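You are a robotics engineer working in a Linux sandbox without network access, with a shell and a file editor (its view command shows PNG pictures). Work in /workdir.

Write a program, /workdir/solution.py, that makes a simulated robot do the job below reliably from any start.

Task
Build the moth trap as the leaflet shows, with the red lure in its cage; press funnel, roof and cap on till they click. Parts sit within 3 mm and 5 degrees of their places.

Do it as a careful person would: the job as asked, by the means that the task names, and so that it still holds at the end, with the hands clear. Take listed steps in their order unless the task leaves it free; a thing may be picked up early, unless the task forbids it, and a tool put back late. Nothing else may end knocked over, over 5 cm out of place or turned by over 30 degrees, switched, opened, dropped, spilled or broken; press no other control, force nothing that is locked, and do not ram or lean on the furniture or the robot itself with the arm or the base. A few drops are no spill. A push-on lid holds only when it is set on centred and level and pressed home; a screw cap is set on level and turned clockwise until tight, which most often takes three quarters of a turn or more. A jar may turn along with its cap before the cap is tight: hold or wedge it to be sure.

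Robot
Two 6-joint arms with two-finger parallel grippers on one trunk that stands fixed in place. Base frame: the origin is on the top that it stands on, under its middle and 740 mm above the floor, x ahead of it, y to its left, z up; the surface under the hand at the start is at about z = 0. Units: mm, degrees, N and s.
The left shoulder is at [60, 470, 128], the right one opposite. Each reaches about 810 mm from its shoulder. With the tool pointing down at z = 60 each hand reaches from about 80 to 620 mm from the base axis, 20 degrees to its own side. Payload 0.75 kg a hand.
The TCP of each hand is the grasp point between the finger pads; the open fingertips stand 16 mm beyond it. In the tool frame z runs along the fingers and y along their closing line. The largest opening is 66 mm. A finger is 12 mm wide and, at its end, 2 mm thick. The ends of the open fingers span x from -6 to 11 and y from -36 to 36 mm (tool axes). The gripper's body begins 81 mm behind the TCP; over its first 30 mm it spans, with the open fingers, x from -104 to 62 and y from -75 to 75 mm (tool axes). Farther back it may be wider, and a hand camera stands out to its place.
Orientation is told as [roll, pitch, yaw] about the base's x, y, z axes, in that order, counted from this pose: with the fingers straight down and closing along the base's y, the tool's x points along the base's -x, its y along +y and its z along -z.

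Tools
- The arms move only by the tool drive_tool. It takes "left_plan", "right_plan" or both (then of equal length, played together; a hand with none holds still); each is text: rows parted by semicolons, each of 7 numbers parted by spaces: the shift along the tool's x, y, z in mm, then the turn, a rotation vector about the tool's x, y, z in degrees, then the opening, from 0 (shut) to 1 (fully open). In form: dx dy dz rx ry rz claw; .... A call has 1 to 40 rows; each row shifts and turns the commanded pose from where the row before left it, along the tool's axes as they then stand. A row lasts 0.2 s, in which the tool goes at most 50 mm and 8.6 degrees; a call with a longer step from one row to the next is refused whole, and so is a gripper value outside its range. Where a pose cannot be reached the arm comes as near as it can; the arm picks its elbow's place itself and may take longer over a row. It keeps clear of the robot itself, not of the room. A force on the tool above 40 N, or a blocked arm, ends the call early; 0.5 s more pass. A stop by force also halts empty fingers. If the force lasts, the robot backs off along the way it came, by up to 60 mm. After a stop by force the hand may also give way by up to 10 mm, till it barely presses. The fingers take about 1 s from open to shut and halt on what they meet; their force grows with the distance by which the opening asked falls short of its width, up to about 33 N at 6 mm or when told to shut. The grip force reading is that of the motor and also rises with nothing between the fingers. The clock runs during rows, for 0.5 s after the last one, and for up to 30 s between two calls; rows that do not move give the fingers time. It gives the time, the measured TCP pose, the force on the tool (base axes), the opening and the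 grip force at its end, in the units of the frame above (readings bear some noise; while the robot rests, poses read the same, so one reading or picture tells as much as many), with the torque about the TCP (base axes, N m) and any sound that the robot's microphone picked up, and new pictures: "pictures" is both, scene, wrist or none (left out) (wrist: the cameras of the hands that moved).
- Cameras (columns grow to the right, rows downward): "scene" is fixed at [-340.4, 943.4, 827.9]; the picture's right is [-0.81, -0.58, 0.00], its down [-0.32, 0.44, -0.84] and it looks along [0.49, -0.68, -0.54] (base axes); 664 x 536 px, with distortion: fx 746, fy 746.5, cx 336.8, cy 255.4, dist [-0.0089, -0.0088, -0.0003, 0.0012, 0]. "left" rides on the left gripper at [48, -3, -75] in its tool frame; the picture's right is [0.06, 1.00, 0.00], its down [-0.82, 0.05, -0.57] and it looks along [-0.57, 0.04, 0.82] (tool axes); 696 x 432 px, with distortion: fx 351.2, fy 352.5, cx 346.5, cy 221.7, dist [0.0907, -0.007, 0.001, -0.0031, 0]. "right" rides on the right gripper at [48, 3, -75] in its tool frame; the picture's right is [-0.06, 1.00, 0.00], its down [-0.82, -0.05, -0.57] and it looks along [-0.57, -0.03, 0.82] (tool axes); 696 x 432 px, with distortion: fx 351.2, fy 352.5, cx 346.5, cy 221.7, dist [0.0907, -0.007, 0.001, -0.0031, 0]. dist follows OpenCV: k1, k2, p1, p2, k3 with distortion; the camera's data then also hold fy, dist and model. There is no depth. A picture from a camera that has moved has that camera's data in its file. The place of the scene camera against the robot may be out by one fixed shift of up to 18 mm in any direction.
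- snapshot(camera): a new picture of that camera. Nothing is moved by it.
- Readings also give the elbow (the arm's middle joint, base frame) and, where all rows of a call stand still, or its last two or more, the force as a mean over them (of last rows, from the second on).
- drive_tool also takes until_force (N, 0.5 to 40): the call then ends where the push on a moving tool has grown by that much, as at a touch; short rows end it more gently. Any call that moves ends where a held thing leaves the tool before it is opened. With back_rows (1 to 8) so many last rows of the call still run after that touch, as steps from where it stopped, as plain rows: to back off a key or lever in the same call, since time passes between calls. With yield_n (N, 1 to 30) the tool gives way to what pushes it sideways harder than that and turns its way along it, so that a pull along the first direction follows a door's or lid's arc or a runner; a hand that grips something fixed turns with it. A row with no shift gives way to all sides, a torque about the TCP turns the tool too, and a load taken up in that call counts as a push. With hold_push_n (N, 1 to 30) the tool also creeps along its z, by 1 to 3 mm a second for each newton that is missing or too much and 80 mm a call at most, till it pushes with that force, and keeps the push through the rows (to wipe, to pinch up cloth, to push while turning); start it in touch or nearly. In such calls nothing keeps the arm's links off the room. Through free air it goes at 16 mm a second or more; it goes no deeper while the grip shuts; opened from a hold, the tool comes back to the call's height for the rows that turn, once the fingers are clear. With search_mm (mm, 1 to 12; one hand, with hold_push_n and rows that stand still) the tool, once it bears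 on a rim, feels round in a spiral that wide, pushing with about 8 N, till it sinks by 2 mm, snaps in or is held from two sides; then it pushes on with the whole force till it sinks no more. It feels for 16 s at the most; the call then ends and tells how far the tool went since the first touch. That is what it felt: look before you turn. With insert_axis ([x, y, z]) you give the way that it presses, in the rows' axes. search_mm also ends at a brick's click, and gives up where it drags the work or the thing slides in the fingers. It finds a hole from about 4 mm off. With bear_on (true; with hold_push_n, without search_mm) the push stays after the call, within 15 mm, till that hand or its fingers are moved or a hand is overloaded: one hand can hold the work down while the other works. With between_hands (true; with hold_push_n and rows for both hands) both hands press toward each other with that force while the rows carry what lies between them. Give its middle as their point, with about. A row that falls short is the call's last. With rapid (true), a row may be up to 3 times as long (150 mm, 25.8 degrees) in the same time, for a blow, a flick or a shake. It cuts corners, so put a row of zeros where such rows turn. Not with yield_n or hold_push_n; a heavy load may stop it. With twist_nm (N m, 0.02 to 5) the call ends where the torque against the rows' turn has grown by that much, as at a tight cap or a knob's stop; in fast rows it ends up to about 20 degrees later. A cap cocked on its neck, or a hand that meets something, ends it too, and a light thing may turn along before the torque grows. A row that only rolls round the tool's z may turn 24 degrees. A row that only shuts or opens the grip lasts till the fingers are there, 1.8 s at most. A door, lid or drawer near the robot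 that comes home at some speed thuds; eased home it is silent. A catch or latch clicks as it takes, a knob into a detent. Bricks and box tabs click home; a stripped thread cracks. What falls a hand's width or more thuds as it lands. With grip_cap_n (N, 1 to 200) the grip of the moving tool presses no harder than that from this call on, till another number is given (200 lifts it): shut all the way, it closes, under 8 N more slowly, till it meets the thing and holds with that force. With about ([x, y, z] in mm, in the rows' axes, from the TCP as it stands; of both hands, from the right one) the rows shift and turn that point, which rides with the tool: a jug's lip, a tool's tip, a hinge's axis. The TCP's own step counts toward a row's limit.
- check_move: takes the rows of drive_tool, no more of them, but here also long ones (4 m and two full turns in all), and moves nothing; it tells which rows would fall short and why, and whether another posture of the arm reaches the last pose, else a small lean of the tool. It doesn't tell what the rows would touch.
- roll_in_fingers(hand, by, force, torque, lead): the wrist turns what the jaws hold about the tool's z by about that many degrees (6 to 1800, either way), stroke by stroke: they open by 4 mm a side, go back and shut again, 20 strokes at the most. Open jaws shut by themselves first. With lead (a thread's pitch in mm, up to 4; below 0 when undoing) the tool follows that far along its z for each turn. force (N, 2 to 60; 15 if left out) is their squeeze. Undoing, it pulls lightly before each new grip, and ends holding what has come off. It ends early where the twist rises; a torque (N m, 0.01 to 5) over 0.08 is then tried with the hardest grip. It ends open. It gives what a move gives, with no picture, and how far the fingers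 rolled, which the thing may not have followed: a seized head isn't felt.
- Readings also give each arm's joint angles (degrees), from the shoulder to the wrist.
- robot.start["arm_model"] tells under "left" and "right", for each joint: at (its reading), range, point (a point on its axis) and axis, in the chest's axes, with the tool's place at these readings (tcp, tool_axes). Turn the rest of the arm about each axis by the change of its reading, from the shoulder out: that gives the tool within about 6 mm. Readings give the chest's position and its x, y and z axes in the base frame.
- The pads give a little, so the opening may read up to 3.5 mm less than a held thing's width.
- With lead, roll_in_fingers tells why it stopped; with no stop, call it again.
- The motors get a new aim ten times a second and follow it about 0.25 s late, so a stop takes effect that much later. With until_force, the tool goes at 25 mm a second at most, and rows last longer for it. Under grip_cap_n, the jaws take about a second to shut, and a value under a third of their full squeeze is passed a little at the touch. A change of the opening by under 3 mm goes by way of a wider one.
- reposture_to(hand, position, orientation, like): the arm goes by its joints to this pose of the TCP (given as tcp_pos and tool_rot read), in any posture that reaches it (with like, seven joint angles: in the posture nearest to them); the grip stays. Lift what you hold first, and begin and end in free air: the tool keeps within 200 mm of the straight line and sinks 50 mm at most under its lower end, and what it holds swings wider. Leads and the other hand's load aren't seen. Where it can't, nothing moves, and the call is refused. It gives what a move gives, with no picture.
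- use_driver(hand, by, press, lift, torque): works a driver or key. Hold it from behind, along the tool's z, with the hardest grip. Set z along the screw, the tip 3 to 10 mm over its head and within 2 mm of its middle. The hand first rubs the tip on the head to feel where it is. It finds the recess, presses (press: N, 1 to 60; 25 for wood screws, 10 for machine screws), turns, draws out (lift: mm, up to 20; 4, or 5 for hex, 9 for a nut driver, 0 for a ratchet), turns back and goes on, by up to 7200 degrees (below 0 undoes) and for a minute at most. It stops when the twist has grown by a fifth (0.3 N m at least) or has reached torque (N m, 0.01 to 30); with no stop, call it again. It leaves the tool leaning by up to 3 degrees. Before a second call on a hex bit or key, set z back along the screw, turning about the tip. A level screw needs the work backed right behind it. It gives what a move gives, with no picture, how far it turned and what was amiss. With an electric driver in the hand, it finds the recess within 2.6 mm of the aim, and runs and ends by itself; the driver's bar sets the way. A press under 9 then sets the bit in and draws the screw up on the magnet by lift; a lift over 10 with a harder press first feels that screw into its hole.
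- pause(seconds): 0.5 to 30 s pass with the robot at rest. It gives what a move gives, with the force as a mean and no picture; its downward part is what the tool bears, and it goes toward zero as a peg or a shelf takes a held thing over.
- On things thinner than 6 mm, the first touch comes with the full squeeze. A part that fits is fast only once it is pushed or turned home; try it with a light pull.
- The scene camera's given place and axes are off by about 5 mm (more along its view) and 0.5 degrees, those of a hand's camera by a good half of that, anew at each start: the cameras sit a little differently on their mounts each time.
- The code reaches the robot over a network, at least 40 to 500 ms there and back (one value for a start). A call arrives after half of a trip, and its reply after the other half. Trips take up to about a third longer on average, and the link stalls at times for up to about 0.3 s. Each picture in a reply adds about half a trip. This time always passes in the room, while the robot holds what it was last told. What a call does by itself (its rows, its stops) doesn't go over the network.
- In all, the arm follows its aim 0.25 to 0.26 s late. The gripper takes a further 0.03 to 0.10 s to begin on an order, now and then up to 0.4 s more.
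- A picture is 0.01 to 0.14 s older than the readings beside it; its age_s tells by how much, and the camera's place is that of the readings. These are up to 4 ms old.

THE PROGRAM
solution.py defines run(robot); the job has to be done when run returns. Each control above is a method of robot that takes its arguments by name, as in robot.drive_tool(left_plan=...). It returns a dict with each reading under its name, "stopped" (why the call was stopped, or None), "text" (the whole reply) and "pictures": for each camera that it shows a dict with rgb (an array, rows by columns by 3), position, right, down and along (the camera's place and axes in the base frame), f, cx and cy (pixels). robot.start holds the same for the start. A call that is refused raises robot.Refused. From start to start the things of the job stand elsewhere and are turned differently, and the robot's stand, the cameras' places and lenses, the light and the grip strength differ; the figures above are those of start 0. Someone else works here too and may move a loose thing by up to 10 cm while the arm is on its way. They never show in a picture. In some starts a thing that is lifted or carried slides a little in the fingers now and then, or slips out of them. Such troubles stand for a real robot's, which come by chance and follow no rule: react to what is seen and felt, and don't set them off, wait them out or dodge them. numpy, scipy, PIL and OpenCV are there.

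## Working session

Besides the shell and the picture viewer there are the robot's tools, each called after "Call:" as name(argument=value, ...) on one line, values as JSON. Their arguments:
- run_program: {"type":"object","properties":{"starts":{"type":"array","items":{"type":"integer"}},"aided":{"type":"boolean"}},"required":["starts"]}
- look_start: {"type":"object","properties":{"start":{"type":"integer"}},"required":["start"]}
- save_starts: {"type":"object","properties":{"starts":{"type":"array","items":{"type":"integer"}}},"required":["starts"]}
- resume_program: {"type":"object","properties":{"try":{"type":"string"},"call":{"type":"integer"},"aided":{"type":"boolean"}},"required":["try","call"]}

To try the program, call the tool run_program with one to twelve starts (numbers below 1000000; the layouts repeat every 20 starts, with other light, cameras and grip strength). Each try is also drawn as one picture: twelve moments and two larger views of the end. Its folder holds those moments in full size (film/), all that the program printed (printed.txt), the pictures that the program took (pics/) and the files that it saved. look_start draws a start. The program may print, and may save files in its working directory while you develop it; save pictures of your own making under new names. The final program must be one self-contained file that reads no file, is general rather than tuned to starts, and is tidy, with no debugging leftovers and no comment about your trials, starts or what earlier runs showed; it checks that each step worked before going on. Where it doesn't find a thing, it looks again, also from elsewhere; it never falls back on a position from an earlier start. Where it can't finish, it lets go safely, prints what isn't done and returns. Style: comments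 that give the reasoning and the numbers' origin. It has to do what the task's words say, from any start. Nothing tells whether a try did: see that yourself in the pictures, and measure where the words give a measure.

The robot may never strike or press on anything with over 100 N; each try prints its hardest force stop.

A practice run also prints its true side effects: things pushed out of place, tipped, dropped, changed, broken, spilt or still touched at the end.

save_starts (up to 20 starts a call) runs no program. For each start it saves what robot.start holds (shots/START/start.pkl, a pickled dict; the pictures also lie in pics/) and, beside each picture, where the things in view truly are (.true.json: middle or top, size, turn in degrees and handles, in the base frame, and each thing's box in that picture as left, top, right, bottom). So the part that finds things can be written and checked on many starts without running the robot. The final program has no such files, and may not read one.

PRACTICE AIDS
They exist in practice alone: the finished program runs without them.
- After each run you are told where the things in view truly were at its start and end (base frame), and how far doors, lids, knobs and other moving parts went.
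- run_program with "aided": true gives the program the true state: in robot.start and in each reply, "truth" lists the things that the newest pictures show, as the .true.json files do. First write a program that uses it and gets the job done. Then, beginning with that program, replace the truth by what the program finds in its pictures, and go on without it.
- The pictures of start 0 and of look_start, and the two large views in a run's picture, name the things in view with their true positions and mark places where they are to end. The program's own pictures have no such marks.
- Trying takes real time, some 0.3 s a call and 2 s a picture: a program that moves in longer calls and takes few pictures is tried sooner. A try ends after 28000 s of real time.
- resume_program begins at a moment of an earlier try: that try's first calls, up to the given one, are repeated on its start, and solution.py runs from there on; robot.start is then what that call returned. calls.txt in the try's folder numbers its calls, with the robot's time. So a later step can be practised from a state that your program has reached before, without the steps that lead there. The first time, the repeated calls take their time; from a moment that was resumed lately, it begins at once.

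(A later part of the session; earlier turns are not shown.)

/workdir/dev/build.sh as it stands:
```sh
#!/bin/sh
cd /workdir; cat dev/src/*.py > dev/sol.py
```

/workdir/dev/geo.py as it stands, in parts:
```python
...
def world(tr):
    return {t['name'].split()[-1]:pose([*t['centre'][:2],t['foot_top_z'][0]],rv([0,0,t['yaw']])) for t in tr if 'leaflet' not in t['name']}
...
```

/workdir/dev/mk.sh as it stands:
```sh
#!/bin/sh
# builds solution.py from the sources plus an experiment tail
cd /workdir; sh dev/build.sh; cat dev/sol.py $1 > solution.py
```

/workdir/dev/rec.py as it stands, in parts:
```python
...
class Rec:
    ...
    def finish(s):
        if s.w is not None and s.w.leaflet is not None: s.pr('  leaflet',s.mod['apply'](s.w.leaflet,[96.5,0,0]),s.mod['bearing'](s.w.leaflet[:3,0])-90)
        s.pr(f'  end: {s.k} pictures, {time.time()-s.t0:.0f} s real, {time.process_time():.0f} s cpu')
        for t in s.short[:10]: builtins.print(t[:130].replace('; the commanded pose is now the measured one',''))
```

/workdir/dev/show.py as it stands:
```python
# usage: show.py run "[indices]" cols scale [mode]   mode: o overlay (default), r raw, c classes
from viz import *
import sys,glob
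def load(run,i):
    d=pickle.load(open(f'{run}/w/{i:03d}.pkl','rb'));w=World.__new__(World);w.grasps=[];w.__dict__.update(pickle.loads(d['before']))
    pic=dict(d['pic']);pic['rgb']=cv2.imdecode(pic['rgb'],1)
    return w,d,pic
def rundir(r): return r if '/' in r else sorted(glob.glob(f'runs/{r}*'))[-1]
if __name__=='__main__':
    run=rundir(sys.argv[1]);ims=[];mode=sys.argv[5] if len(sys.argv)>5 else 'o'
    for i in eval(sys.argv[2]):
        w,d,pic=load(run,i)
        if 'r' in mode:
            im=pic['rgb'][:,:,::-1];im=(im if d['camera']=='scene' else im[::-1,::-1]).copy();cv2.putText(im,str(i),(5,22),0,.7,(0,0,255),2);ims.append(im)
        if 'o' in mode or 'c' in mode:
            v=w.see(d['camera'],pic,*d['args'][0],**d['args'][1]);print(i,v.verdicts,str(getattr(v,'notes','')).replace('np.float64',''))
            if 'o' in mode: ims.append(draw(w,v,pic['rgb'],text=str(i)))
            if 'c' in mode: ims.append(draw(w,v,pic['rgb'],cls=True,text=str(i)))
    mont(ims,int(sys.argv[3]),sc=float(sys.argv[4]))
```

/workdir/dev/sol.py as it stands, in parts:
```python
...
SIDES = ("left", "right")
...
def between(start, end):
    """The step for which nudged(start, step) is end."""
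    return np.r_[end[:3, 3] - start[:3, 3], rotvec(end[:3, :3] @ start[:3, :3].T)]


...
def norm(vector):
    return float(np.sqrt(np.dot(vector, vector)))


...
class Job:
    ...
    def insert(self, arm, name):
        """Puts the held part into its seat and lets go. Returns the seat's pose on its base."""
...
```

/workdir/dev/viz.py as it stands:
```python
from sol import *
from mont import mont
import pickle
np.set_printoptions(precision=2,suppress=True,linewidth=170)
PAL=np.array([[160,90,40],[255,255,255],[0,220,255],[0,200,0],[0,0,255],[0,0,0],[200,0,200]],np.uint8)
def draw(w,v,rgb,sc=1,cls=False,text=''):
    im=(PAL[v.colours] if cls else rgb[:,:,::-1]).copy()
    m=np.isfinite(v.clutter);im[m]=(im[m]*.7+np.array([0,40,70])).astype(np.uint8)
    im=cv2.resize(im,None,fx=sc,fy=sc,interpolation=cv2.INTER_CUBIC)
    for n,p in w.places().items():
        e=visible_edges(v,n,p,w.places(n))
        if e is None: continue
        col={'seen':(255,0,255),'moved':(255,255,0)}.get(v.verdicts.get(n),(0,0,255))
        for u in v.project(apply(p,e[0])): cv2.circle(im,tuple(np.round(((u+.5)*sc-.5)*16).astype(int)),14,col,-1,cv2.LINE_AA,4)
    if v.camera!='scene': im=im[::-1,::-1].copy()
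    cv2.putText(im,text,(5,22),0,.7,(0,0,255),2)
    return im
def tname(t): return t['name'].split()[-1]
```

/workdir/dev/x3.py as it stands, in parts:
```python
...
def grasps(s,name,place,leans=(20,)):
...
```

Call:
run_program(starts=[44,30,22,41,43,48,49,40,42,45,46,47], aided=true)

```text
start 44: the program crashed; ended at 75 s after 21 calls; force stops 0; side effects: none; picture: runs/024_start44/film.png
truly, at the start (base frame, mm): trap pot middle [159.0, 134.0, 53.0], turned 8.0 degrees; lure cage middle [221.0, -49.0, 27.0], turned -54.0 degrees; moth lure middle [376.0, 37.0, 11.0], turned -32.0 degrees; trap funnel middle [237.0, 340.0, 44.0], turned 120.0 degrees; trap roof middle [310.0, -203.0, 20.0], turned 144.0 degrees; trap cap middle [309.0, 172.0, 13.0], turned -166.0 degrees; trap leaflet middle [551.0, 349.0, 133.0], turned -88.0 degrees
truly, at the end (base frame, mm): trap pot middle [159.0, 134.0, 53.0], turned 8.0 degrees; lure cage middle [221.0, -49.0, 27.0], turned -54.0 degrees; moth lure middle [376.0, 37.0, 11.0], turned -32.0 degrees; trap funnel middle [237.0, 340.0, 44.0], turned 120.0 degrees; trap roof middle [310.0, -203.0, 20.0], turned 144.0 degrees; trap cap middle [309.0, 172.0, 13.0], turned -166.0 degrees; trap leaflet middle [551.0, 349.0, 133.0], turned -88.0 degrees
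Traceback (most recent call last):
  File "solution.py", line 2050, in run
    try: _run(robot)
         ~~~~^^^^^^^
  File "solution.py", line 2041, in run
    Job(robot).build()
    ~~~~~~~~~~~~~~~~^^
  File "solution.py", line 2032, in build
    if self.tries(self.assemble, 10):
       ~~~~~~~~~~^^^^^^^^^^^^^^^^^^^
  File "solution.py", line 2023, in tries
    step()
    ~~~~^^
  File "solution.py", line 2016, in assemble
    self.fit(self.to_fit[0])
    ~~~~~~~~^^^^^^^^^^^^^^^^
  File "solution.py", line 1952, in fit
    arm = self.take(name, lambda: plan_fitting(world, name, world.places()))
  File "solution.py", line 1656, in take
    if self.reach_for(arm, name, grasp):
       ~~~~~~~~~~~~~~^^^^^^^^^^^^^^^^^^
  File "solution.py", line 1682, in reach_for
    first = arm.look().get(name)    # from up here a hand that leans far looks over the part
            ~~~~~~~~^^
  File "solution.py", line 1362, in look
    self.view = self.world.see(self.side, self.robot.snapshot(camera=self.side)["pictures"][self.side])
                ~~~~~~~~~~~~~~^^^^^^^^^^^^^^^^^^^^^^^^^^^^^^^^^^^^^^^^^^^^^^^^^^^^^^^^^^^^^^^^^^^^^^^^^
  File "/workdir/dev/rec.py", line 15, in see
    before=pickle.dumps(w.__dict__)
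_pickle.PicklingError: Can't pickle <class '<run_path>.Grasp'>: import of module '<run_path>' failed

start 30: the program crashed; ended at 84 s after 21 calls; force stops 0; side effects: none; picture: runs/024_start30/film.png
truly, at the start (base frame, mm): trap pot middle [193.0, 132.0, 53.0], turned 84.0 degrees; lure cage middle [143.0, 7.0, 27.0], turned -148.0 degrees; moth lure middle [151.0, 232.0, 11.0], turned 0.0 degrees; trap funnel middle [3.0, 261.0, 44.0], turned -100.0 degrees; trap roof middle [125.0, -169.0, 20.0], turned -124.0 degrees; trap cap middle [316.0, 92.0, 13.0], turned -30.0 degrees; trap leaflet middle [453.0, 400.0, 133.0], turned -88.0 degrees
truly, at the end (base frame, mm): trap pot middle [193.0, 132.0, 53.0], turned 84.0 degrees; lure cage middle [143.0, 7.0, 27.0], turned -148.0 degrees; moth lure middle [151.0, 232.0, 11.0], turned 0.0 degrees; trap funnel middle [3.0, 261.0, 44.0], turned -100.0 degrees; trap roof middle [125.0, -169.0, 20.0], turned -124.0 degrees; trap cap middle [316.0, 92.0, 13.0], turned -30.0 degrees; trap leaflet middle [453.0, 400.0, 133.0], turned -88.0 degrees
Traceback (most recent call last):
  File "solution.py", line 2050, in run
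    try: _run(robot)
         ~~~~^^^^^^^
  File "solution.py", line 2041, in run
    Job(robot).build()
    ~~~~~~~~~~~~~~~~^^
  File "solution.py", line 2032, in build
    if self.tries(self.assemble, 10):
       ~~~~~~~~~~^^^^^^^^^^^^^^^^^^^
  File "solution.py", line 2023, in tries
    step()
    ~~~~^^
  File "solution.py", line 2013, in assemble
    self.rearrange("pot", self.to_fit, gain=4)
    ~~~~~~~~~~~~~~^^^^^^^^^^^^^^^^^^^^^^^^^^^^
  File "solution.py", line 1799, in rearrange
    arm = self.take(handle, plan)
  File "solution.py", line 1656, in take
    if self.reach_for(arm, name, grasp):
       ~~~~~~~~~~~~~~^^^^^^^^^^^^^^^^^^
  File "solution.py", line 1682, in reach_for
    first = arm.look().get(name)    # from up here a hand that leans far looks over the part
            ~~~~~~~~^^
  File "solution.py", line 1362, in look
    self.view = self.world.see(self.side, self.robot.snapshot(camera=self.side)["pictures"][self.side])
                ~~~~~~~~~~~~~~^^^^^^^^^^^^^^^^^^^^^^^^^^^^^^^^^^^^^^^^^^^^^^^^^^^^^^^^^^^^^^^^^^^^^^^^^
  File "/workdir/dev/rec.py", line 15, in see
    before=pickle.dumps(w.__dict__)
_pickle.PicklingError: Can't pickle <class '<run_path>.Grasp'>: import of module '<run_path>' failed

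start 22: the program crashed; ended at 70 s after 21 calls; force stops 0; side effects: none; picture: runs/024_start22/film.png
truly, at the start (base frame, mm): trap pot middle [421.0, 93.0, 53.0], turned 33.0 degrees; lure cage middle [413.0, -72.0, 27.0], turned -41.0 degrees; moth lure middle [296.0, 67.0, 11.0], turned 29.0 degrees; trap funnel middle [327.0, 374.0, 44.0], turned 115.0 degrees; trap roof middle [199.0, -170.0, 20.0], turned -24.0 degrees; trap cap middle [232.0, 114.0, 13.0], turned 112.0 degrees; trap leaflet middle [633.0, 366.0, 133.0], turned -92.0 degrees
truly, at the end (base frame, mm): trap pot middle [421.0, 93.0, 53.0], turned 33.0 degrees; lure cage middle [413.0, -72.0, 27.0], turned -41.0 degrees; moth lure middle [296.0, 67.0, 11.0], turned 29.0 degrees; trap funnel middle [327.0, 374.0, 44.0], turned 115.0 degrees; trap roof middle [199.0, -170.0, 20.0], turned -24.0 degrees; trap cap middle [232.0, 114.0, 13.0], turned 112.0 degrees; trap leaflet middle [633.0, 366.0, 133.0], turned -92.0 degrees
Traceback (most recent call last):
  File "solution.py", line 2050, in run
    try: _run(robot)
         ~~~~^^^^^^^
  File "solution.py", line 2041, in run
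    Job(robot).build()
    ~~~~~~~~~~~~~~~~^^
  File "solution.py", line 2032, in build
    if self.tries(self.assemble, 10):
       ~~~~~~~~~~^^^^^^^^^^^^^^^^^^^
  File "solution.py", line 2023, in tries
    step()
    ~~~~^^
  File "solution.py", line 2016, in assemble
    self.fit(self.to_fit[0])
    ~~~~~~~~^^^^^^^^^^^^^^^^
  File "solution.py", line 1952, in fit
    arm = self.take(name, lambda: plan_fitting(world, name, world.places()))
  File "solution.py", line 1656, in take
    if self.reach_for(arm, name, grasp):
       ~~~~~~~~~~~~~~^^^^^^^^^^^^^^^^^^
  File "solution.py", line 1682, in reach_for
    first = arm.look().get(name)    # from up here a hand that leans far looks over the part
            ~~~~~~~~^^
  File "solution.py", line 1362, in look
    self.view = self.world.see(self.side, self.robot.snapshot(camera=self.side)["pictures"][self.side])
                ~~~~~~~~~~~~~~^^^^^^^^^^^^^^^^^^^^^^^^^^^^^^^^^^^^^^^^^^^^^^^^^^^^^^^^^^^^^^^^^^^^^^^^^
  File "/workdir/dev/rec.py", line 15, in see
    before=pickle.dumps(w.__dict__)
_pickle.PicklingError: Can't pickle <class '<run_path>.Grasp'>: import of module '<run_path>' failed

start 41: the program crashed; ended at 66 s after 21 calls; force stops 0; side effects: none; picture: runs/024_start41/film.png
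truly, at the start (base frame, mm): trap pot middle [518.0, -6.0, 53.0], turned -81.0 degrees; lure cage middle [225.0, 157.0, 27.0], turned -89.0 degrees; moth lure middle [323.0, 185.0, 11.0], turned -119.0 degrees; trap funnel middle [272.0, 343.0, 44.0], turned -162.0 degrees; trap roof middle [306.0, -197.0, 20.0], turned 4.0 degrees; trap cap middle [389.0, 133.0, 13.0], turned -95.0 degrees; trap leaflet middle [617.0, 421.0, 133.0], turned -90.0 degrees
truly, at the end (base frame, mm): trap pot middle [515.0, 56.0, 53.0], turned -82.0 degrees; lure cage middle [225.0, 157.0, 27.0], turned -89.0 degrees; moth lure middle [323.0, 185.0, 11.0], turned -119.0 degrees; trap funnel middle [272.0, 343.0, 44.0], turned -162.0 degrees; trap roof middle [306.0, -197.0, 20.0], turned 4.0 degrees; trap cap middle [389.0, 133.0, 13.0], turned -95.0 degrees; trap leaflet middle [617.0, 421.0, 133.0], turned -90.0 degrees
Traceback (most recent call last):
  File "solution.py", line 2050, in run
    try: _run(robot)
         ~~~~^^^^^^^
  File "solution.py", line 2041, in run
    Job(robot).build()
    ~~~~~~~~~~~~~~~~^^
  File "solution.py", line 2032, in build
    if self.tries(self.assemble, 10):
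       ~~~~~~~~~~^^^^^^^^^^^^^^^^^^^
  File "solution.py", line 2023, in tries
    step()
    ~~~~^^
  File "solution.py", line 2013, in assemble
    self.rearrange("pot", self.to_fit, gain=4)
    ~~~~~~~~~~~~~~^^^^^^^^^^^^^^^^^^^^^^^^^^^^
  File "solution.py", line 1799, in rearrange
    arm = self.take(handle, plan)
  File "solution.py", line 1656, in take
    if self.reach_for(arm, name, grasp):
       ~~~~~~~~~~~~~~^^^^^^^^^^^^^^^^^^
  File "solution.py", line 1682, in reach_for
    first = arm.look().get(name)    # from up here a hand that leans far looks over the part
            ~~~~~~~~^^
  File "solution.py", line 1362, in look
    self.view = self.world.see(self.side, self.robot.snapshot(camera=self.side)["pictures"][self.side])
                ~~~~~~~~~~~~~~^^^^^^^^^^^^^^^^^^^^^^^^^^^^^^^^^^^^^^^^^^^^^^^^^^^^^^^^^^^^^^^^^^^^^^^^^
  File "/workdir/dev/rec.py", line 15, in see
    before=pickle.dumps(w.__dict__)
_pickle.PicklingError: Can't pickle <class '<run_path>.Grasp'>: import of module '<run_path>' failed

start 43: the program crashed; ended at 60 s after 24 calls; force stops 0; side effects: none; picture: runs/024_start43/film.png
truly, at the start (base frame, mm): trap pot middle [103.0, 143.0, 53.0], turned -11.0 degrees; lure cage middle [377.0, 104.0, 27.0], turned 26.0 degrees; moth lure middle [351.0, -56.0, 11.0], turned -100.0 degrees; trap funnel middle [323.0, 359.0, 44.0], turned -77.0 degrees; trap roof middle [393.0, -280.0, 20.0], turned 132.0 degrees; trap cap middle [278.0, 2.0, 13.0], turned -3.0 degrees; trap leaflet middle [598.0, 362.0, 133.0], turned -92.0 degrees
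truly, at the end (base frame, mm): trap pot middle [103.0, 143.0, 53.0], turned -11.0 degrees; lure cage middle [377.0, 104.0, 27.0], turned 26.0 degrees; moth lure middle [351.0, -56.0, 11.0], turned -100.0 degrees; trap funnel middle [323.0, 359.0, 44.0], turned -77.0 degrees; trap roof middle [393.0, -280.0, 20.0], turned 132.0 degrees; trap cap middle [278.0, 2.0, 13.0], turned -3.0 degrees; trap leaflet middle [598.0, 362.0, 133.0], turned -92.0 degrees
Traceback (most recent call last):
  File "solution.py", line 2050, in run
    try: _run(robot)
         ~~~~^^^^^^^
  File "solution.py", line 2041, in run
    Job(robot).build()
    ~~~~~~~~~~~~~~~~^^
  File "solution.py", line 2032, in build
    if self.tries(self.assemble, 10):
       ~~~~~~~~~~^^^^^^^^^^^^^^^^^^^
  File "solution.py", line 2023, in tries
    step()
    ~~~~^^
  File "solution.py", line 2016, in assemble
    self.fit(self.to_fit[0])
    ~~~~~~~~^^^^^^^^^^^^^^^^
  File "solution.py", line 1952, in fit
    arm = self.take(name, lambda: plan_fitting(world, name, world.places()))
  File "solution.py", line 1656, in take
    if self.reach_for(arm, name, grasp):
       ~~~~~~~~~~~~~~^^^^^^^^^^^^^^^^^^
  File "solution.py", line 1682, in reach_for
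    first = arm.look().get(name)    # from up here a hand that leans far looks over the part
            ~~~~~~~~^^
  File "solution.py", line 1362, in look
    self.view = self.world.see(self.side, self.robot.snapshot(camera=self.side)["pictures"][self.side])
                ~~~~~~~~~~~~~~^^^^^^^^^^^^^^^^^^^^^^^^^^^^^^^^^^^^^^^^^^^^^^^^^^^^^^^^^^^^^^^^^^^^^^^^^
  File "/workdir/dev/rec.py", line 15, in see
    before=pickle.dumps(w.__dict__)
_pickle.PicklingError: Can't pickle <class '<run_path>.Grasp'>: import of module '<run_path>' failed

start 48: the program crashed; ended at 65 s after 21 calls; force stops 0; side effects: none; picture: runs/024_start48/film.png
truly, at the start (base frame, mm): trap pot middle [157.0, 47.0, 53.0], turned 106.0 degrees; lure cage middle [111.0, -193.0, 27.0], turned 136.0 degrees; moth lure middle [386.0, 93.0, 11.0], turned -18.0 degrees; trap funnel middle [219.0, 245.0, 44.0], turned -69.0 degrees; trap roof middle [303.0, -225.0, 20.0], turned -103.0 degrees; trap cap middle [286.0, 22.0, 13.0], turned 99.0 degrees; trap leaflet middle [546.0, 188.0, 133.0], turned -86.0 degrees
truly, at the end (base frame, mm): trap pot middle [157.0, 47.0, 53.0], turned 106.0 degrees; lure cage middle [111.0, -193.0, 27.0], turned 136.0 degrees; moth lure middle [386.0, 93.0, 11.0], turned -18.0 degrees; trap funnel middle [219.0, 245.0, 44.0], turned -69.0 degrees; trap roof middle [303.0, -225.0, 20.0], turned -103.0 degrees; trap cap middle [286.0, 22.0, 13.0], turned 99.0 degrees; trap leaflet middle [546.0, 188.0, 133.0], turned -86.0 degrees
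Traceback (most recent call last):
  File "solution.py", line 2050, in run
    try: _run(robot)
         ~~~~^^^^^^^
  File "solution.py", line 2041, in run
    Job(robot).build()
    ~~~~~~~~~~~~~~~~^^
  File "solution.py", line 2032, in build
    if self.tries(self.assemble, 10):
       ~~~~~~~~~~^^^^^^^^^^^^^^^^^^^
  File "solution.py", line 2023, in tries
    step()
    ~~~~^^
  File "solution.py", line 2016, in assemble
    self.fit(self.to_fit[0])
    ~~~~~~~~^^^^^^^^^^^^^^^^
  File "solution.py", line 1952, in fit
    arm = self.take(name, lambda: plan_fitting(world, name, world.places()))
  File "solution.py", line 1656, in take
    if self.reach_for(arm, name, grasp):
       ~~~~~~~~~~~~~~^^^^^^^^^^^^^^^^^^
  File "solution.py", line 1682, in reach_for
    first = arm.look().get(name)    # from up here a hand that leans far looks over the part
            ~~~~~~~~^^
  File "solution.py", line 1362, in look
    self.view = self.world.see(self.side, self.robot.snapshot(camera=self.side)["pictures"][self.side])
                ~~~~~~~~~~~~~~^^^^^^^^^^^^^^^^^^^^^^^^^^^^^^^^^^^^^^^^^^^^^^^^^^^^^^^^^^^^^^^^^^^^^^^^^
  File "/workdir/dev/rec.py", line 15, in see
    before=pickle.dumps(w.__dict__)
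_pickle.PicklingError: Can't pickle <class '<run_path>.Grasp'>: import of module '<run_path>' failed

start 49: the program crashed; ended at 73 s after 21 calls; force stops 0; side effects: none; picture: runs/024_start49/film.png
truly, at the start (base frame, mm): trap pot middle [405.0, 82.0, 53.0], turned -109.0 degrees; lure cage middle [175.0, -187.0, 27.0], turned 36.0 degrees; moth lure middle [272.0, 33.0, 11.0], turned -96.0 degrees; trap funnel middle [297.0, 339.0, 44.0], turned 2.0 degrees; trap roof middle [466.0, -220.0, 20.0], turned -77.0 degrees; trap cap middle [379.0, -47.0, 13.0], turned 101.0 degrees; trap leaflet middle [609.0, 316.0, 133.0], turned -88.0 degrees
truly, at the end (base frame, mm): trap pot middle [405.0, 82.0, 53.0], turned -109.0 degrees; lure cage middle [175.0, -187.0, 27.0], turned 36.0 degrees; moth lure middle [272.0, 33.0, 11.0], turned -96.0 degrees; trap funnel middle [297.0, 339.0, 44.0], turned 2.0 degrees; trap roof middle [466.0, -220.0, 20.0], turned -77.0 degrees; trap cap middle [379.0, -47.0, 13.0], turned 101.0 degrees; trap leaflet middle [609.0, 316.0, 133.0], turned -88.0 degrees
Traceback (most recent call last):
  File "solution.py", line 2050, in run
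    try: _run(robot)
         ~~~~^^^^^^^
  File "solution.py", line 2041, in run
    Job(robot).build()
    ~~~~~~~~~~~~~~~~^^
  File "solution.py", line 2032, in build
    if self.tries(self.assemble, 10):
       ~~~~~~~~~~^^^^^^^^^^^^^^^^^^^
  File "solution.py", line 2023, in tries
    step()
    ~~~~^^
  File "solution.py", line 2013, in assemble
    self.rearrange("pot", self.to_fit, gain=4)
    ~~~~~~~~~~~~~~^^^^^^^^^^^^^^^^^^^^^^^^^^^^
  File "solution.py", line 1799, in rearrange
    arm = self.take(handle, plan)
  File "solution.py", line 1656, in take
    if self.reach_for(arm, name, grasp):
       ~~~~~~~~~~~~~~^^^^^^^^^^^^^^^^^^
  File "solution.py", line 1682, in reach_for
    first = arm.look().get(name)    # from up here a hand that leans far looks over the part
            ~~~~~~~~^^
  File "solution.py", line 1362, in look
    self.view = self.world.see(self.side, self.robot.snapshot(camera=self.side)["pictures"][self.side])
                ~~~~~~~~~~~~~~^^^^^^^^^^^^^^^^^^^^^^^^^^^^^^^^^^^^^^^^^^^^^^^^^^^^^^^^^^^^^^^^^^^^^^^^^
  File "/workdir/dev/rec.py", line 15, in see
    before=pickle.dumps(w.__dict__)
_pickle.PicklingError: Can't pickle <class '<run_path>.Grasp'>: import of module '<run_path>' failed

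start 40: the program crashed; ended at 68 s after 21 calls; force stops 0; side effects: none; picture: runs/024_start40/film.png
truly, at the start (base frame, mm): trap pot middle [210.0, 71.0, 53.0], turned -122.0 degrees; lure cage middle [157.0, 288.0, 27.0], turned 98.0 degrees; moth lure middle [345.0, 164.0, 11.0], turned 8.0 degrees; trap funnel middle [290.0, 325.0, 44.0], turned 136.0 degrees; trap roof middle [273.0, -186.0, 20.0], turned 178.0 degrees; trap cap middle [348.0, 66.0, 13.0], turned -53.0 degrees; trap leaflet middle [559.0, 237.0, 133.0], turned -89.0 degrees
truly, at the end (base frame, mm): trap pot middle [210.0, 71.0, 53.0], turned -122.0 degrees; moth lure middle [345.0, 164.0, 11.0], turned 8.0 degrees; trap funnel middle [290.0, 325.0, 44.0], turned 136.0 degrees; trap roof middle [273.0, -186.0, 20.0], turned 178.0 degrees; trap cap middle [348.0, 66.0, 13.0], turned -53.0 degrees; trap leaflet middle [559.0, 237.0, 133.0], turned -89.0 degrees
Traceback (most recent call last):
  File "solution.py", line 2050, in run
    try: _run(robot)
         ~~~~^^^^^^^
  File "solution.py", line 2041, in run
    Job(robot).build()
    ~~~~~~~~~~~~~~~~^^
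  File "solution.py", line 2032, in build
    if self.tries(self.assemble, 10):
       ~~~~~~~~~~^^^^^^^^^^^^^^^^^^^
  File "solution.py", line 2023, in tries
    step()
    ~~~~^^
  File "solution.py", line 2013, in assemble
    self.rearrange("pot", self.to_fit, gain=4)
    ~~~~~~~~~~~~~~^^^^^^^^^^^^^^^^^^^^^^^^^^^^
  File "solution.py", line 1799, in rearrange
    arm = self.take(handle, plan)
  File "solution.py", line 1656, in take
    if self.reach_for(arm, name, grasp):
       ~~~~~~~~~~~~~~^^^^^^^^^^^^^^^^^^
  File "solution.py", line 1682, in reach_for
    first = arm.look().get(name)    # from up here a hand that leans far looks over the part
            ~~~~~~~~^^
  File "solution.py", line 1362, in look
    self.view = self.world.see(self.side, self.robot.snapshot(camera=self.side)["pictures"][self.side])
                ~~~~~~~~~~~~~~^^^^^^^^^^^^^^^^^^^^^^^^^^^^^^^^^^^^^^^^^^^^^^^^^^^^^^^^^^^^^^^^^^^^^^^^^
  File "/workdir/dev/rec.py", line 15, in see
    before=pickle.dumps(w.__dict__)
_pickle.PicklingError: Can't pickle <class '<run_path>.Grasp'>: import of module '<run_path>' failed

start 42: the program crashed; ended at 78 s after 21 calls; force stops 0; side effects: none; picture: runs/024_start42/film.png
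truly, at the start (base frame, mm): trap pot middle [421.0, 93.0, 53.0], turned 33.0 degrees; lure cage middle [413.0, -72.0, 27.0], turned -41.0 degrees; moth lure middle [296.0, 67.0, 11.0], turned 29.0 degrees; trap funnel middle [327.0, 374.0, 44.0], turned 115.0 degrees; trap roof middle [199.0, -170.0, 20.0], turned -24.0 degrees; trap cap middle [232.0, 114.0, 13.0], turned 112.0 degrees; trap leaflet middle [633.0, 366.0, 133.0], turned -92.0 degrees
truly, at the end (base frame, mm): trap pot middle [421.0, 93.0, 53.0], turned 33.0 degrees; lure cage middle [413.0, -72.0, 27.0], turned -41.0 degrees; moth lure middle [296.0, 67.0, 11.0], turned 29.0 degrees; trap funnel middle [327.0, 374.0, 44.0], turned 115.0 degrees; trap roof middle [199.0, -170.0, 20.0], turned -24.0 degrees; trap cap middle [232.0, 114.0, 13.0], turned 112.0 degrees; trap leaflet middle [633.0, 366.0, 133.0], turned -92.0 degrees
Traceback (most recent call last):
  File "solution.py", line 2050, in run
    try: _run(robot)
         ~~~~^^^^^^^
  File "solution.py", line 2041, in run
    Job(robot).build()
    ~~~~~~~~~~~~~~~~^^
  File "solution.py", line 2032, in build
    if self.tries(self.assemble, 10):
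       ~~~~~~~~~~^^^^^^^^^^^^^^^^^^^
  File "solution.py", line 2023, in tries
    step()
    ~~~~^^
  File "solution.py", line 2013, in assemble
    self.rearrange("pot", self.to_fit, gain=4)
    ~~~~~~~~~~~~~~^^^^^^^^^^^^^^^^^^^^^^^^^^^^
  File "solution.py", line 1799, in rearrange
    arm = self.take(handle, plan)
  File "solution.py", line 1656, in take
    if self.reach_for(arm, name, grasp):
       ~~~~~~~~~~~~~~^^^^^^^^^^^^^^^^^^
  File "solution.py", line 1682, in reach_for
    first = arm.look().get(name)    # from up here a hand that leans far looks over the part
            ~~~~~~~~^^
  File "solution.py", line 1362, in look
    self.view = self.world.see(self.side, self.robot.snapshot(camera=self.side)["pictures"][self.side])
                ~~~~~~~~~~~~~~^^^^^^^^^^^^^^^^^^^^^^^^^^^^^^^^^^^^^^^^^^^^^^^^^^^^^^^^^^^^^^^^^^^^^^^^^
  File "/workdir/dev/rec.py", line 15, in see
    before=pickle.dumps(w.__dict__)
_pickle.PicklingError: Can't pickle <class '<run_path>.Grasp'>: import of module '<run_path>' failed

start 45: the program crashed; ended at 64 s after 21 calls; force stops 0; side effects: none; picture: runs/024_start45/film.png
truly, at the start (base frame, mm): trap pot middle [194.0, 127.0, 53.0], turned 70.0 degrees; lure cage middle [432.0, -29.0, 27.0], turned -79.0 degrees; moth lure middle [314.0, 143.0, 11.0], turned 113.0 degrees; trap funnel middle [258.0, 355.0, 44.0], turned 166.0 degrees; trap roof middle [321.0, -245.0, 20.0], turned 94.0 degrees; trap cap middle [73.0, -84.0, 13.0], turned 130.0 degrees; trap leaflet middle [513.0, 324.0, 133.0], turned -96.0 degrees
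truly, at the end (base frame, mm): trap pot middle [194.0, 127.0, 53.0], turned 70.0 degrees; lure cage middle [432.0, -29.0, 27.0], turned -79.0 degrees; moth lure middle [314.0, 143.0, 11.0], turned 113.0 degrees; trap funnel middle [258.0, 355.0, 44.0], turned 166.0 degrees; trap roof middle [321.0, -245.0, 20.0], turned 94.0 degrees; trap cap middle [73.0, -84.0, 13.0], turned 130.0 degrees; trap leaflet middle [513.0, 324.0, 133.0], turned -96.0 degrees
Traceback (most recent call last):
  File "solution.py", line 2050, in run
    try: _run(robot)
         ~~~~^^^^^^^
  File "solution.py", line 2041, in run
    Job(robot).build()
    ~~~~~~~~~~~~~~~~^^
  File "solution.py", line 2032, in build
    if self.tries(self.assemble, 10):
       ~~~~~~~~~~^^^^^^^^^^^^^^^^^^^
  File "solution.py", line 2023, in tries
    step()
    ~~~~^^
  File "solution.py", line 2013, in assemble
    self.rearrange("pot", self.to_fit, gain=4)
    ~~~~~~~~~~~~~~^^^^^^^^^^^^^^^^^^^^^^^^^^^^
  File "solution.py", line 1799, in rearrange
    arm = self.take(handle, plan)
  File "solution.py", line 1656, in take
    if self.reach_for(arm, name, grasp):
       ~~~~~~~~~~~~~~^^^^^^^^^^^^^^^^^^
  File "solution.py", line 1682, in reach_for
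    first = arm.look().get(name)    # from up here a hand that leans far looks over the part
            ~~~~~~~~^^
  File "solution.py", line 1362, in look
    self.view = self.world.see(self.side, self.robot.snapshot(camera=self.side)["pictures"][self.side])
                ~~~~~~~~~~~~~~^^^^^^^^^^^^^^^^^^^^^^^^^^^^^^^^^^^^^^^^^^^^^^^^^^^^^^^^^^^^^^^^^^^^^^^^^
  File "/workdir/dev/rec.py", line 15, in see
    before=pickle.dumps(w.__dict__)
_pickle.PicklingError: Can't pickle <class '<run_path>.Grasp'>: import of module '<run_path>' failed

start 46: the program crashed; ended at 68 s after 21 calls; force stops 0; side effects: none; picture: runs/024_start46/film.png
truly, at the start (base frame, mm): trap pot middle [349.0, 143.0, 53.0], turned -110.0 degrees; lure cage middle [198.0, 143.0, 27.0], turned 45.0 degrees; moth lure middle [16.0, 117.0, 11.0], turned 51.0 degrees; trap funnel middle [271.0, 391.0, 44.0], turned 127.0 degrees; trap roof middle [259.0, -247.0, 20.0], turned -27.0 degrees; trap cap middle [205.0, -32.0, 13.0], turned -6.0 degrees; trap leaflet middle [567.0, 374.0, 133.0], turned -90.0 degrees
truly, at the end (base frame, mm): trap pot middle [349.0, 143.0, 53.0], turned -110.0 degrees; lure cage middle [198.0, 143.0, 27.0], turned 45.0 degrees; moth lure middle [16.0, 117.0, 11.0], turned 51.0 degrees; trap funnel middle [271.0, 391.0, 44.0], turned 127.0 degrees; trap roof middle [259.0, -247.0, 20.0], turned -27.0 degrees; trap cap middle [205.0, -32.0, 13.0], turned -6.0 degrees; trap leaflet middle [567.0, 374.0, 133.0], turned -90.0 degrees
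Traceback (most recent call last):
  File "solution.py", line 2050, in run
    try: _run(robot)
         ~~~~^^^^^^^
  File "solution.py", line 2041, in run
    Job(robot).build()
    ~~~~~~~~~~~~~~~~^^
  File "solution.py", line 2032, in build
    if self.tries(self.assemble, 10):
       ~~~~~~~~~~^^^^^^^^^^^^^^^^^^^
  File "solution.py", line 2023, in tries
    step()
    ~~~~^^
  File "solution.py", line 2016, in assemble
    self.fit(self.to_fit[0])
    ~~~~~~~~^^^^^^^^^^^^^^^^
  File "solution.py", line 1952, in fit
    arm = self.take(name, lambda: plan_fitting(world, name, world.places()))
  File "solution.py", line 1656, in take
    if self.reach_for(arm, name, grasp):
       ~~~~~~~~~~~~~~^^^^^^^^^^^^^^^^^^
  File "solution.py", line 1682, in reach_for
    first = arm.look().get(name)    # from up here a hand that leans far looks over the part
            ~~~~~~~~^^
  File "solution.py", line 1362, in look
    self.view = self.world.see(self.side, self.robot.snapshot(camera=self.side)["pictures"][self.side])
                ~~~~~~~~~~~~~~^^^^^^^^^^^^^^^^^^^^^^^^^^^^^^^^^^^^^^^^^^^^^^^^^^^^^^^^^^^^^^^^^^^^^^^^^
  File "/workdir/dev/rec.py", line 15, in see
    before=pickle.dumps(w.__dict__)
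_pickle.PicklingError: Can't pickle <class '<run_path>.Grasp'>: import of module '<run_path>' failed

start 47: the program crashed; ended at 70 s after 21 calls; force stops 0; side effects: none; picture: runs/024_start47/film.png
truly, at the start (base frame, mm): trap pot middle [345.0, 126.0, 53.0], turned 100.0 degrees; lure cage middle [281.0, -82.0, 27.0], turned -41.0 degrees; moth lure middle [173.0, 120.0, 11.0], turned -80.0 degrees; trap funnel middle [376.0, 349.0, 44.0], turned -114.0 degrees; trap roof middle [428.0, -105.0, 20.0], turned -129.0 degrees; trap cap middle [490.0, 113.0, 13.0], turned 178.0 degrees; trap leaflet middle [624.0, 420.0, 133.0], turned -88.0 degrees
truly, at the end (base frame, mm): trap pot middle [345.0, 126.0, 53.0], turned 100.0 degrees; lure cage middle [281.0, -82.0, 27.0], turned -41.0 degrees; moth lure middle [173.0, 120.0, 11.0], turned -80.0 degrees; trap funnel middle [376.0, 349.0, 44.0], turned -114.0 degrees; trap roof middle [428.0, -105.0, 20.0], turned -129.0 degrees; trap cap middle [490.0, 113.0, 13.0], turned 178.0 degrees; trap leaflet middle [624.0, 420.0, 133.0], turned -88.0 degrees
Traceback (most recent call last):
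  File "solution.py", line 2050, in run
    try: _run(robot)
         ~~~~^^^^^^^
  File "solution.py", line 2041, in run
    Job(robot).build()
    ~~~~~~~~~~~~~~~~^^
  File "solution.py", line 2032, in build
    if self.tries(self.assemble, 10):
       ~~~~~~~~~~^^^^^^^^^^^^^^^^^^^
  File "solution.py", line 2023, in tries
    step()
    ~~~~^^
  File "solution.py", line 2013, in assemble
    self.rearrange("pot", self.to_fit, gain=4)
    ~~~~~~~~~~~~~~^^^^^^^^^^^^^^^^^^^^^^^^^^^^
  File "solution.py", line 1799, in rearrange
    arm = self.take(handle, plan)
  File "solution.py", line 1656, in take
    if self.reach_for(arm, name, grasp):
       ~~~~~~~~~~~~~~^^^^^^^^^^^^^^^^^^
  File "solution.py", line 1682, in reach_for
    first = arm.look().get(name)    # from up here a hand that leans far looks over the part
            ~~~~~~~~^^
  File "solution.py", line 1362, in look
    self.view = self.world.see(self.side, self.robot.snapshot(camera=self.side)["pictures"][self.side])
                ~~~~~~~~~~~~~~^^^^^^^^^^^^^^^^^^^^^^^^^^^^^^^^^^^^^^^^^^^^^^^^^^^^^^^^^^^^^^^^^^^^^^^^^
  File "/workdir/dev/rec.py", line 15, in see
    before=pickle.dumps(w.__dict__)
_pickle.PicklingError: Can't pickle <class '<run_path>.Grasp'>: import of module '<run_path>' failed
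```

```bash
cd /workdir && export OMP_NUM_THREADS=1; cat > dev/ed.py <<'EOF'
def sub(f,a,b,n=1):
    f='/workdir/dev/src/'+{'a':'a_base','b':'b_view','c':'c_world','d':'d_arm','e':'e_plan','f':'f_job'}[f]+'.py'
    s=open(f).read(); assert s.count(a)>=1,(f,a); open(f,'w').write(s.replace(a,b) if n==0 else s.replace(a,b,n))
EOF
cd dev; python - <<'EOF'
from ed import sub
sub('e',"return sum(side == grasp.side and norm(between(grasp.tool, tool)) < 20 for grasp in world.grasps)","return sum(norm(between(earlier, tool)) < 20 for earlier in world.grasps[side])")
sub('c',"self.grasps = []                        # those that have been tried","self.grasps = {side: [] for side in SIDES}      # the tool poses that have been tried")
sub('f',"world.grasps.append(grasp)","world.grasps[grasp.side].append(grasp.tool)")
EOF
cd ..; sed -i "s/w.grasps=\[\];/w.grasps={s:[] for s in SIDES};/" dev/show.py
cat > dev/xdev.py <<'EOF'


import sys; sys.path.insert(0,'/workdir/dev')
from rec import Rec
_run=run
def run(robot):
    import traceback
    robot=Rec(robot,globals())
    try: _run(robot)
    except Exception as e:
        print('  '+traceback.format_exc().replace('\n','\n  '));robot.short.insert(0,'CRASH '+repr(e)[:100])
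    finally: robot.finish()
EOF
sed -i 's/for t in s.short\[:10\]/for t in [t for t in s.short if "held thing" not in t][:5]/' dev/rec.py; sh dev/mk.sh dev/xdev.py; rm -rf runs/024*
```

```text
(no output)
```

Call:
run_program(starts=[44,30], aided=true)

```text
start 44: the program ran to its end; ended at 767 s after 310 calls; force stops 3, the hardest at 53 N; side effects: none; picture: runs/025_start44/film.png
truly, at the start (base frame, mm): trap pot middle [159.0, 134.0, 53.0], turned 8.0 degrees; lure cage middle [221.0, -49.0, 27.0], turned -54.0 degrees; moth lure middle [376.0, 37.0, 11.0], turned -32.0 degrees; trap funnel middle [237.0, 340.0, 44.0], turned 120.0 degrees; trap roof middle [310.0, -203.0, 20.0], turned 144.0 degrees; trap cap middle [309.0, 172.0, 13.0], turned -166.0 degrees; trap leaflet middle [551.0, 349.0, 133.0], turned -88.0 degrees
truly, at the end (base frame, mm): trap pot middle [232.0, 304.0, 53.0], turned 102.0 degrees; lure cage middle [232.0, 303.0, 203.0], turned 54.0 degrees; moth lure middle [376.0, 37.0, 11.0], turned -32.0 degrees; trap funnel middle [232.0, 304.0, 142.0], turned -180.0 degrees; trap roof middle [232.0, 304.0, 197.0], turned -90.0 degrees; trap cap middle [309.0, 172.0, 13.0], turned -166.0 degrees; trap leaflet middle [551.0, 349.0, 133.0], turned -88.0 degrees
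[c46] The funnel did not go in.
[c139] Trouble: the cage slipped out of the fingers.
[c188] Trouble: the cage is not in its seat.
[c202] The fingers missed the cage.
[c215] The fingers missed the cage.

start 30: the program ran to its end; ended at 663 s after 287 calls; force stops 0; side effects: none; picture: runs/025_start30/film.png
truly, at the start (base frame, mm): trap pot middle [193.0, 132.0, 53.0], turned 84.0 degrees; lure cage middle [143.0, 7.0, 27.0], turned -148.0 degrees; moth lure middle [151.0, 232.0, 11.0], turned 0.0 degrees; trap funnel middle [3.0, 261.0, 44.0], turned -100.0 degrees; trap roof middle [125.0, -169.0, 20.0], turned -124.0 degrees; trap cap middle [316.0, 92.0, 13.0], turned -30.0 degrees; trap leaflet middle [453.0, 400.0, 133.0], turned -88.0 degrees
truly, at the end (base frame, mm): trap pot middle [395.0, -58.0, 53.0], turned 53.0 degrees; trap funnel middle [395.0, -58.0, 141.0], turned -122.0 degrees; trap roof middle [395.0, -58.0, 195.0], turned -122.0 degrees; trap cap middle [395.0, -58.0, 220.0], turned -13.0 degrees; trap leaflet middle [453.0, 400.0, 133.0], turned -88.0 degrees
[c65] Trouble: the funnel slipped out of the fingers.
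[c82] Trouble: the funnel can't be brought to its seat as it is held.
[c287] The trap is built.
```

```bash
cd /workdir && sed -n '/STEP funnel/,/STEP roof/p' runs/025_start44/log.txt | cut -c1-150; echo ......; awk '/STEP cage/{f=1} f' runs/025_start44/log.txt | grep -v "settle" | cut -c1-170 | head -120
```

```text
STEP funnel
   plan funnel (0.3, 'left', 20, 0, 66.0)
  #12 c21 t69 left funnel:s(-3,1,-0) cap:s(-1,-0,-0) lure:s(-1,-0,-0)
   settle 0 [ 0.9 -0.3  1.5 -0.2 -0.2  0.1] 1.2
  #13 c23 t71 left funnel:s(-3,1,-0) cap:s(-1,-0,-0) lure:s(-1,-0,-0)
   settle 0 [-0.6  0.8 -0.1 -0.3 -0.2 -0.2] 1.7
  #14 c25 t74 left funnel:s(-3,1,-0) cap:s(-1,-0,-0) lure:s(-0,-0,-0)
   settle 0 [ 0.3 -0.6  0.2  0.  -0.  -0.1] -0.4
   grip True [-0.3  0.6 -0.2 -0.   0.   0.1] -0.4
  #15 c30 t82 left funnel:s(-2,1,-0)
  #16 c32 t88 left funnel:s(-3,0,1)
  #17 c34 t94 right pot:s(-2,0,-0) funnel:s(-2,-0,1) cap:s(-1,-0,-0)
  #18 c37 t108 right pot:s(-1,1,-0) funnel:s(-1,1,1) roof:s(-0,-1,-0) cap:s(-0,1,-0) cage:s(-0,-0,-1) lure:s(0,1,-0)
   doubt 0.55 [  48.3   49.7   50.9  -98.6 -130.    17.6]
   settle 0 [ 1.1 -1.5  2.   0.  -0.1  0.1] 1.2
  #19 c39 t111 left funnel:s(-2,1,1)
  #20 c40 t111 right funnel:s(-1,1,0) roof:s(-0,-1,-0) cap:s(-0,1,-0) cage:s(-0,-0,-1) lure:s(0,1,-0)
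  #21 c43 t126 right pot:m(-2,3,-0) funnel:s(-1,1,-0) cap:s(-0,0,-0)
  #22 c46 t139 right pot:m(13,10,-0) funnel:s(-1,1,-0) roof:s(-0,-1,-0) cap:s(-1,0,-0) cage:s(-0,-0,-1) lure:s(-0,1,-0)
   doubt 1.24 [  48.4   49.5   51.2  -98.8 -129.7   17.5]
The funnel did not go in.
  #23 c49 t143 left funnel:s(-1,0,0)
  #24 c50 t143 right pot:s(11,9,-0) funnel:s(-1,0,0) roof:s(-0,-1,-0) cap:s(-1,1,-0) cage:s(-0,-0,-1) lure:s(-0,1,-0)
  #25 c53 t158 right pot:m(-1,0,-0) funnel:s(-1,1,0)
   doubt 0.77 [  48.5   49.3   51.3  -99.1 -129.7   17.1]
   again [-15.4  -8.5  -0.1   0.3  -0.1  -2.2]
  #26 c55 t160 left funnel:s(-1,1,1)
  #27 c56 t160 right pot:s(-1,1,-0) funnel:s(-1,1,-0)
  #28 c58 t164 right pot:s(-1,1,-0) funnel:s(-1,1,0) cap:s(-1,1,-0)
   doubt 0.57 [  48.6   49.2   51.3  -99.3 -129.8   17.1]
   settle 0 [ 0.   0.4 -0.4 -0.3  0.4  0.2] 1.1
  #29 c60 t167 left funnel:s(-1,1,1)
  #30 c61 t167 right pot:s(-2,1,-0) funnel:s(-1,1,0) cap:s(-1,1,-0)
  #31 c63 t170 right pot:s(-2,1,-0) funnel:s(-1,1,1) cap:s(-1,1,-0)
   doubt 0.53 [  48.5   49.2   51.4  -99.4 -129.7   17.1]
   aim 2 0.25 -4.3
   dip 5.5 5.4 [ 0.1 -0.8] 0.3 
   press 0 [ 0.  -0.2  1.2 -0.  -0.1  0.1] [-0.1, -2.9, 1.7] 
  ! c68 t177 None snap left [113.0, 91.0, 159.4] 10.9
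   press 5 [ 0.1  0.5  0.2 -0.3  0.2  0. ] [-0.3, -2.2, 5.6] snap
  #32 c73 t185 left funnel:s(-1,1,1) roof:s(-0,-1,-0) cage:s(-0,-0,-1) lure:s(0,1,-0)
  #33 c74 t185 right pot:s(-1,1,-0) funnel:s(-1,1,0) cap:s(-0,1,-0)
   seated ['seen', 'seen'] [ 0.2 -0.3  0.4 -0.   0.1  1.2]
STEP roof
......
STEP cage
   plan cage (1.7, 'left', 10, 0, 66.0)
  #48 c128 t317 left cage:s(-1,1,-1)
  #49 c131 t321 left cage:s(-1,1,-1)
  #50 c133 t323 left cage:s(-1,1,-1)
   grip True [-0.1  0.7 -0.7  0.   0.2  0.2] 1.0
  #51 c138 t330 left cage:s(-1,1,0)
! c139 t334 stopped in row 11 (left hand): the held thing left the tool thud left [208.9, -39.6, 200.7] 0.0
Trouble: the cage slipped out of the fingers.
  #52 c142 t338 left
  #53 c144 t346 scene pot:s(-0,1,-0) funnel:s(-0,0,-0) roof:s(-0,0,0) cap:s(-0,1,-0) cage:m(-1,-0,0) lure:s(0,1,-0)
STEP cage
  #54 c146 t355 left roof:s(-0,0,0) cage:s(-1,0,0) lure:s(0,1,-0)
   plan cage (6.6, 'right', 40, 84, 66.0)
  #55 c149 t369 right cap:s(-0,1,-0) cage:s(-0,1,0)
  #56 c153 t375 right funnel:s(-0,1,-0) cage:s(-1,1,0)
  #57 c155 t378 right cage:s(-1,1,0)
   grip True [ 0.  -0.7 -1.1 -0.3  0.2 -0.2] -2.1
  #58 c161 t386 right funnel:s(-0,1,-0) cage:s(0,0,0)
  #59 c164 t402 right roof:s(-0,0,0) cap:s(-0,1,-0) cage:s(-1,0,-5)
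  #60 c166 t412 left roof:s(-0,1,0) cage:m(0,0,-0)
  #61 c169 t425 left roof:s(-0,1,0) cage:s(-1,1,0)
   doubt 0.42 [-27.1   2.1  35.3 163.1   2.3  67.1]
  #62 c171 t427 right roof:s(-0,1,0) cap:s(-0,1,-0) cage:m(-2,1,-5)
  #63 c172 t427 left roof:s(-0,1,0)
  #64 c175 t441 left roof:s(-0,1,0) cage:m(0,0,-1)
  #65 c178 t454 left roof:s(-0,1,0) cage:s(-1,0,0)
   doubt 0.42 [-27.7   2.1  35.8 164.6  -1.4  65.8]
   aim 2 0.49 -8.3
   dip 5.5 4.8 [-0.5 -0.6] -1.3 
  #66 c187 t468 right roof:s(-0,1,0) cap:s(-0,1,-0) cage:s(-1,-0,-8)
  #67 c188 t468 left roof:s(-0,1,0)
   seated ['seen', None] [-1.9  0.3 -7.2  0.3  1.8 -0. ]
Trouble: the cage is not in its seat.
STEP cage
   plan cage (np.float64(4.3), 'left', 22, 2, 66.0)
  #68 c192 t484 left roof:s(-0,1,0) cage:s(-0,0,-1) lure:s(0,1,-0)
  #69 c194 t487 left roof:s(-0,1,0) cage:s(-0,0,-0)
  #70 c199 t493 left roof:s(-0,1,0) cage:s(-0,0,-0)
   grip True [ 0.5  0.2 -1.2  0.   0.1  0.3] 2.2
The fingers missed the cage.
  #71 c206 t504 left roof:m(-1,1,0) cap:s(-0,1,-0) cage:s(-1,1,-0) lure:s(0,1,-0)
   plan cage (np.float64(2.7), 'left', 20, 0, 66.0)
  #72 c208 t508 left roof:s(-1,1,0) cage:s(-1,1,0)
  #73 c210 t511 left roof:s(-1,1,0) cage:s(-1,1,0)
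  #74 c212 t514 left roof:s(-1,1,0) cage:s(-1,1,0)
   grip True [ 0.1 -0.7  0.5 -0.   0.2  0.1] 0.1
The fingers missed the cage.
  #75 c219 t525 left roof:s(-0,2,0) cap:s(-0,1,-0) cage:s(-0,2,0) lure:s(0,1,-0)
   plan cage (np.float64(2.9), 'left', 20, 0, 66.0)
  #76 c221 t529 left roof:s(-0,2,0) cage:s(-0,2,0)
  #77 c223 t532 left roof:s(-0,2,0) cage:s(-0,2,0)
  #78 c225 t535 left roof:s(-0,2,0) cage:s(-0,2,0)
   grip True [ 0.7 -0.7  0.6 -0.3  0.  -0. ] -0.3
The fingers missed the cage.
  #79 c233 t548 left roof:m(-1,1,0) cap:s(-0,1,-0) cage:s(-1,2,0) lure:s(0,1,-0)
   plan cage (np.float64(3.6), 'left', 20, 0, 66.0)
  #80 c235 t553 left roof:s(-1,1,0) cage:t(-1,2,0)
Trouble: the cage could not be gripped.
STEP cage
   plan cage (np.float64(4.1), 'left', 20, 0, 66.0)
  #81 c239 t565 left roof:s(-1,1,0) cage:s(-1,2,1)
  #82 c241 t568 left roof:s(-1,1,0) cage:s(-1,2,1)
  #83 c244 t572 left roof:s(-1,1,0)
   grip True [ 0.4  0.1  1.3 -0.1  0.  -0.2] 1.3
  #84 c249 t579 left
  #85 c251 t584 left cage:g(-2,4,1) lure:g(0,1,-0)
  #86 c253 t592 right roof:g(-1,4,-65) cage:g(-2,5,1)
   doubt 4.1 [ 17.5  -0.9  46.4 173.5 -23.1 -30.6]
   again [0. 0. 0. 0. 0. 0.]
  #87 c256 t602 scene pot:g(-31,-196,-111) funnel:g(-31,-197,-112) roof:g(-31,-198,-112) cap:s(-0,1,-0) cage:g(-3,5,0) lure:s(0,1,-0)
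  #88 c258 t610 right roof:g(-31,-199,-112)
  #89 c260 t614 right cap:s(-0,1,-0) lure:s(0,1,-0)
  #90 c262 t619 right pot:g(-30,-197,-111) funnel:g(-30,-198,-111) roof:g(-31,-199,-112) cap:s(-0,1,-0)
  #91 c264 t624 right cap:s(-0,1,-0) lure:s(0,1,-0)
  #92 c266 t630 right cap:s(-0,1,-0) lure:s(0,1,-0)
  #93 c268 t633 right cap:s(-0,1,-0) lure:t(0,1,-0)
  #94 c270 t640 right
  #95 c272 t644 right
  #96 c274 t650 right pot:g(-29,-197,-111) funnel:g(-30,-198,-111) roof:g(-30,-199,-112) cap:s(-0,1,-0)
  #97 c276 t652 right funnel:g(-30,-198,-111) roof:g(-30,-199,-112)
  #98 c278 t656 right funnel:g(-30,-198,-111) roof:g(-30,-199,-112) cap:s(-0,1,-0) lure:s(0,1,-0)
  #99 c281 t669 right pot:g(-29,-197,-111) funnel:g(-30,-199,-111) roof:g(-30,-199,-112) cap:s(-0,1,-0) lure:s(0,1,-0)
  #100 c283 t674 right lure:s(0,1,-0)
  #101 c285 t680 right cap:s(-0,1,-0) lure:s(0,1,-0)
  #102 c287 t684 right lure:s(0,1,-0)
  #103 c291 t708 right cap:s(-0,1,-0) lure:s(0,1,-0)
  #104 c295 t734 right
  #105 c297 t740 right
Trouble: the pot is nowhere to be seen.
  #106 c298 t740 left funnel:g(-30,-199,-111) cage:g(-3,4,-0)
! c300 t750 stopped in row 14 (left hand): the force on the tool passed its limit at 53 N (the readings are from after the stop) pop left [256.4, 286.6, 228.7] 33.3
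Trouble: the left arm was stopped (stopped in row 14 (left hand): the force on the tool passed its limit at 53 N (the readings are from after the stop); the commanded pos
  #107 c301 t750 left funnel:g(-94,-159,-3) cap:g(-0,1,-0) cage:g(-3,3,0)
! c302 t753 stopped in row 5 (left hand): the force on the tool passed its limit at 52 N (the readings are from after the stop) None left [267.1, 278.2, 231.2] 33.3
Trouble: the left arm was stopped (stopped in row 5 (left hand): the force on the tool passed its limit at 52 N (the readings are from after the stop); the commanded pose
  #108 c303 t753 left cap:g(-0,1,-0) cage:g(-2,1,1) lure:g(0,1,-0)
! c304 t756 stopped in row 5 (left hand): the force on the tool passed its limit at 51 N (the readings are from after the stop) None left [276.1, 270.7, 231.9] 32.7
Trouble: the left arm was stopped (stopped in row 5 (left hand): the force on the tool passed its limit at 51 N (the readings are from after the stop); the commanded pose
Not fitted: cage, lure, cap
  leaflet [556.9 342.8   0. ] -86.33333333333333
  end: 109 pictures, 1144 s real, 111 s cpu
```

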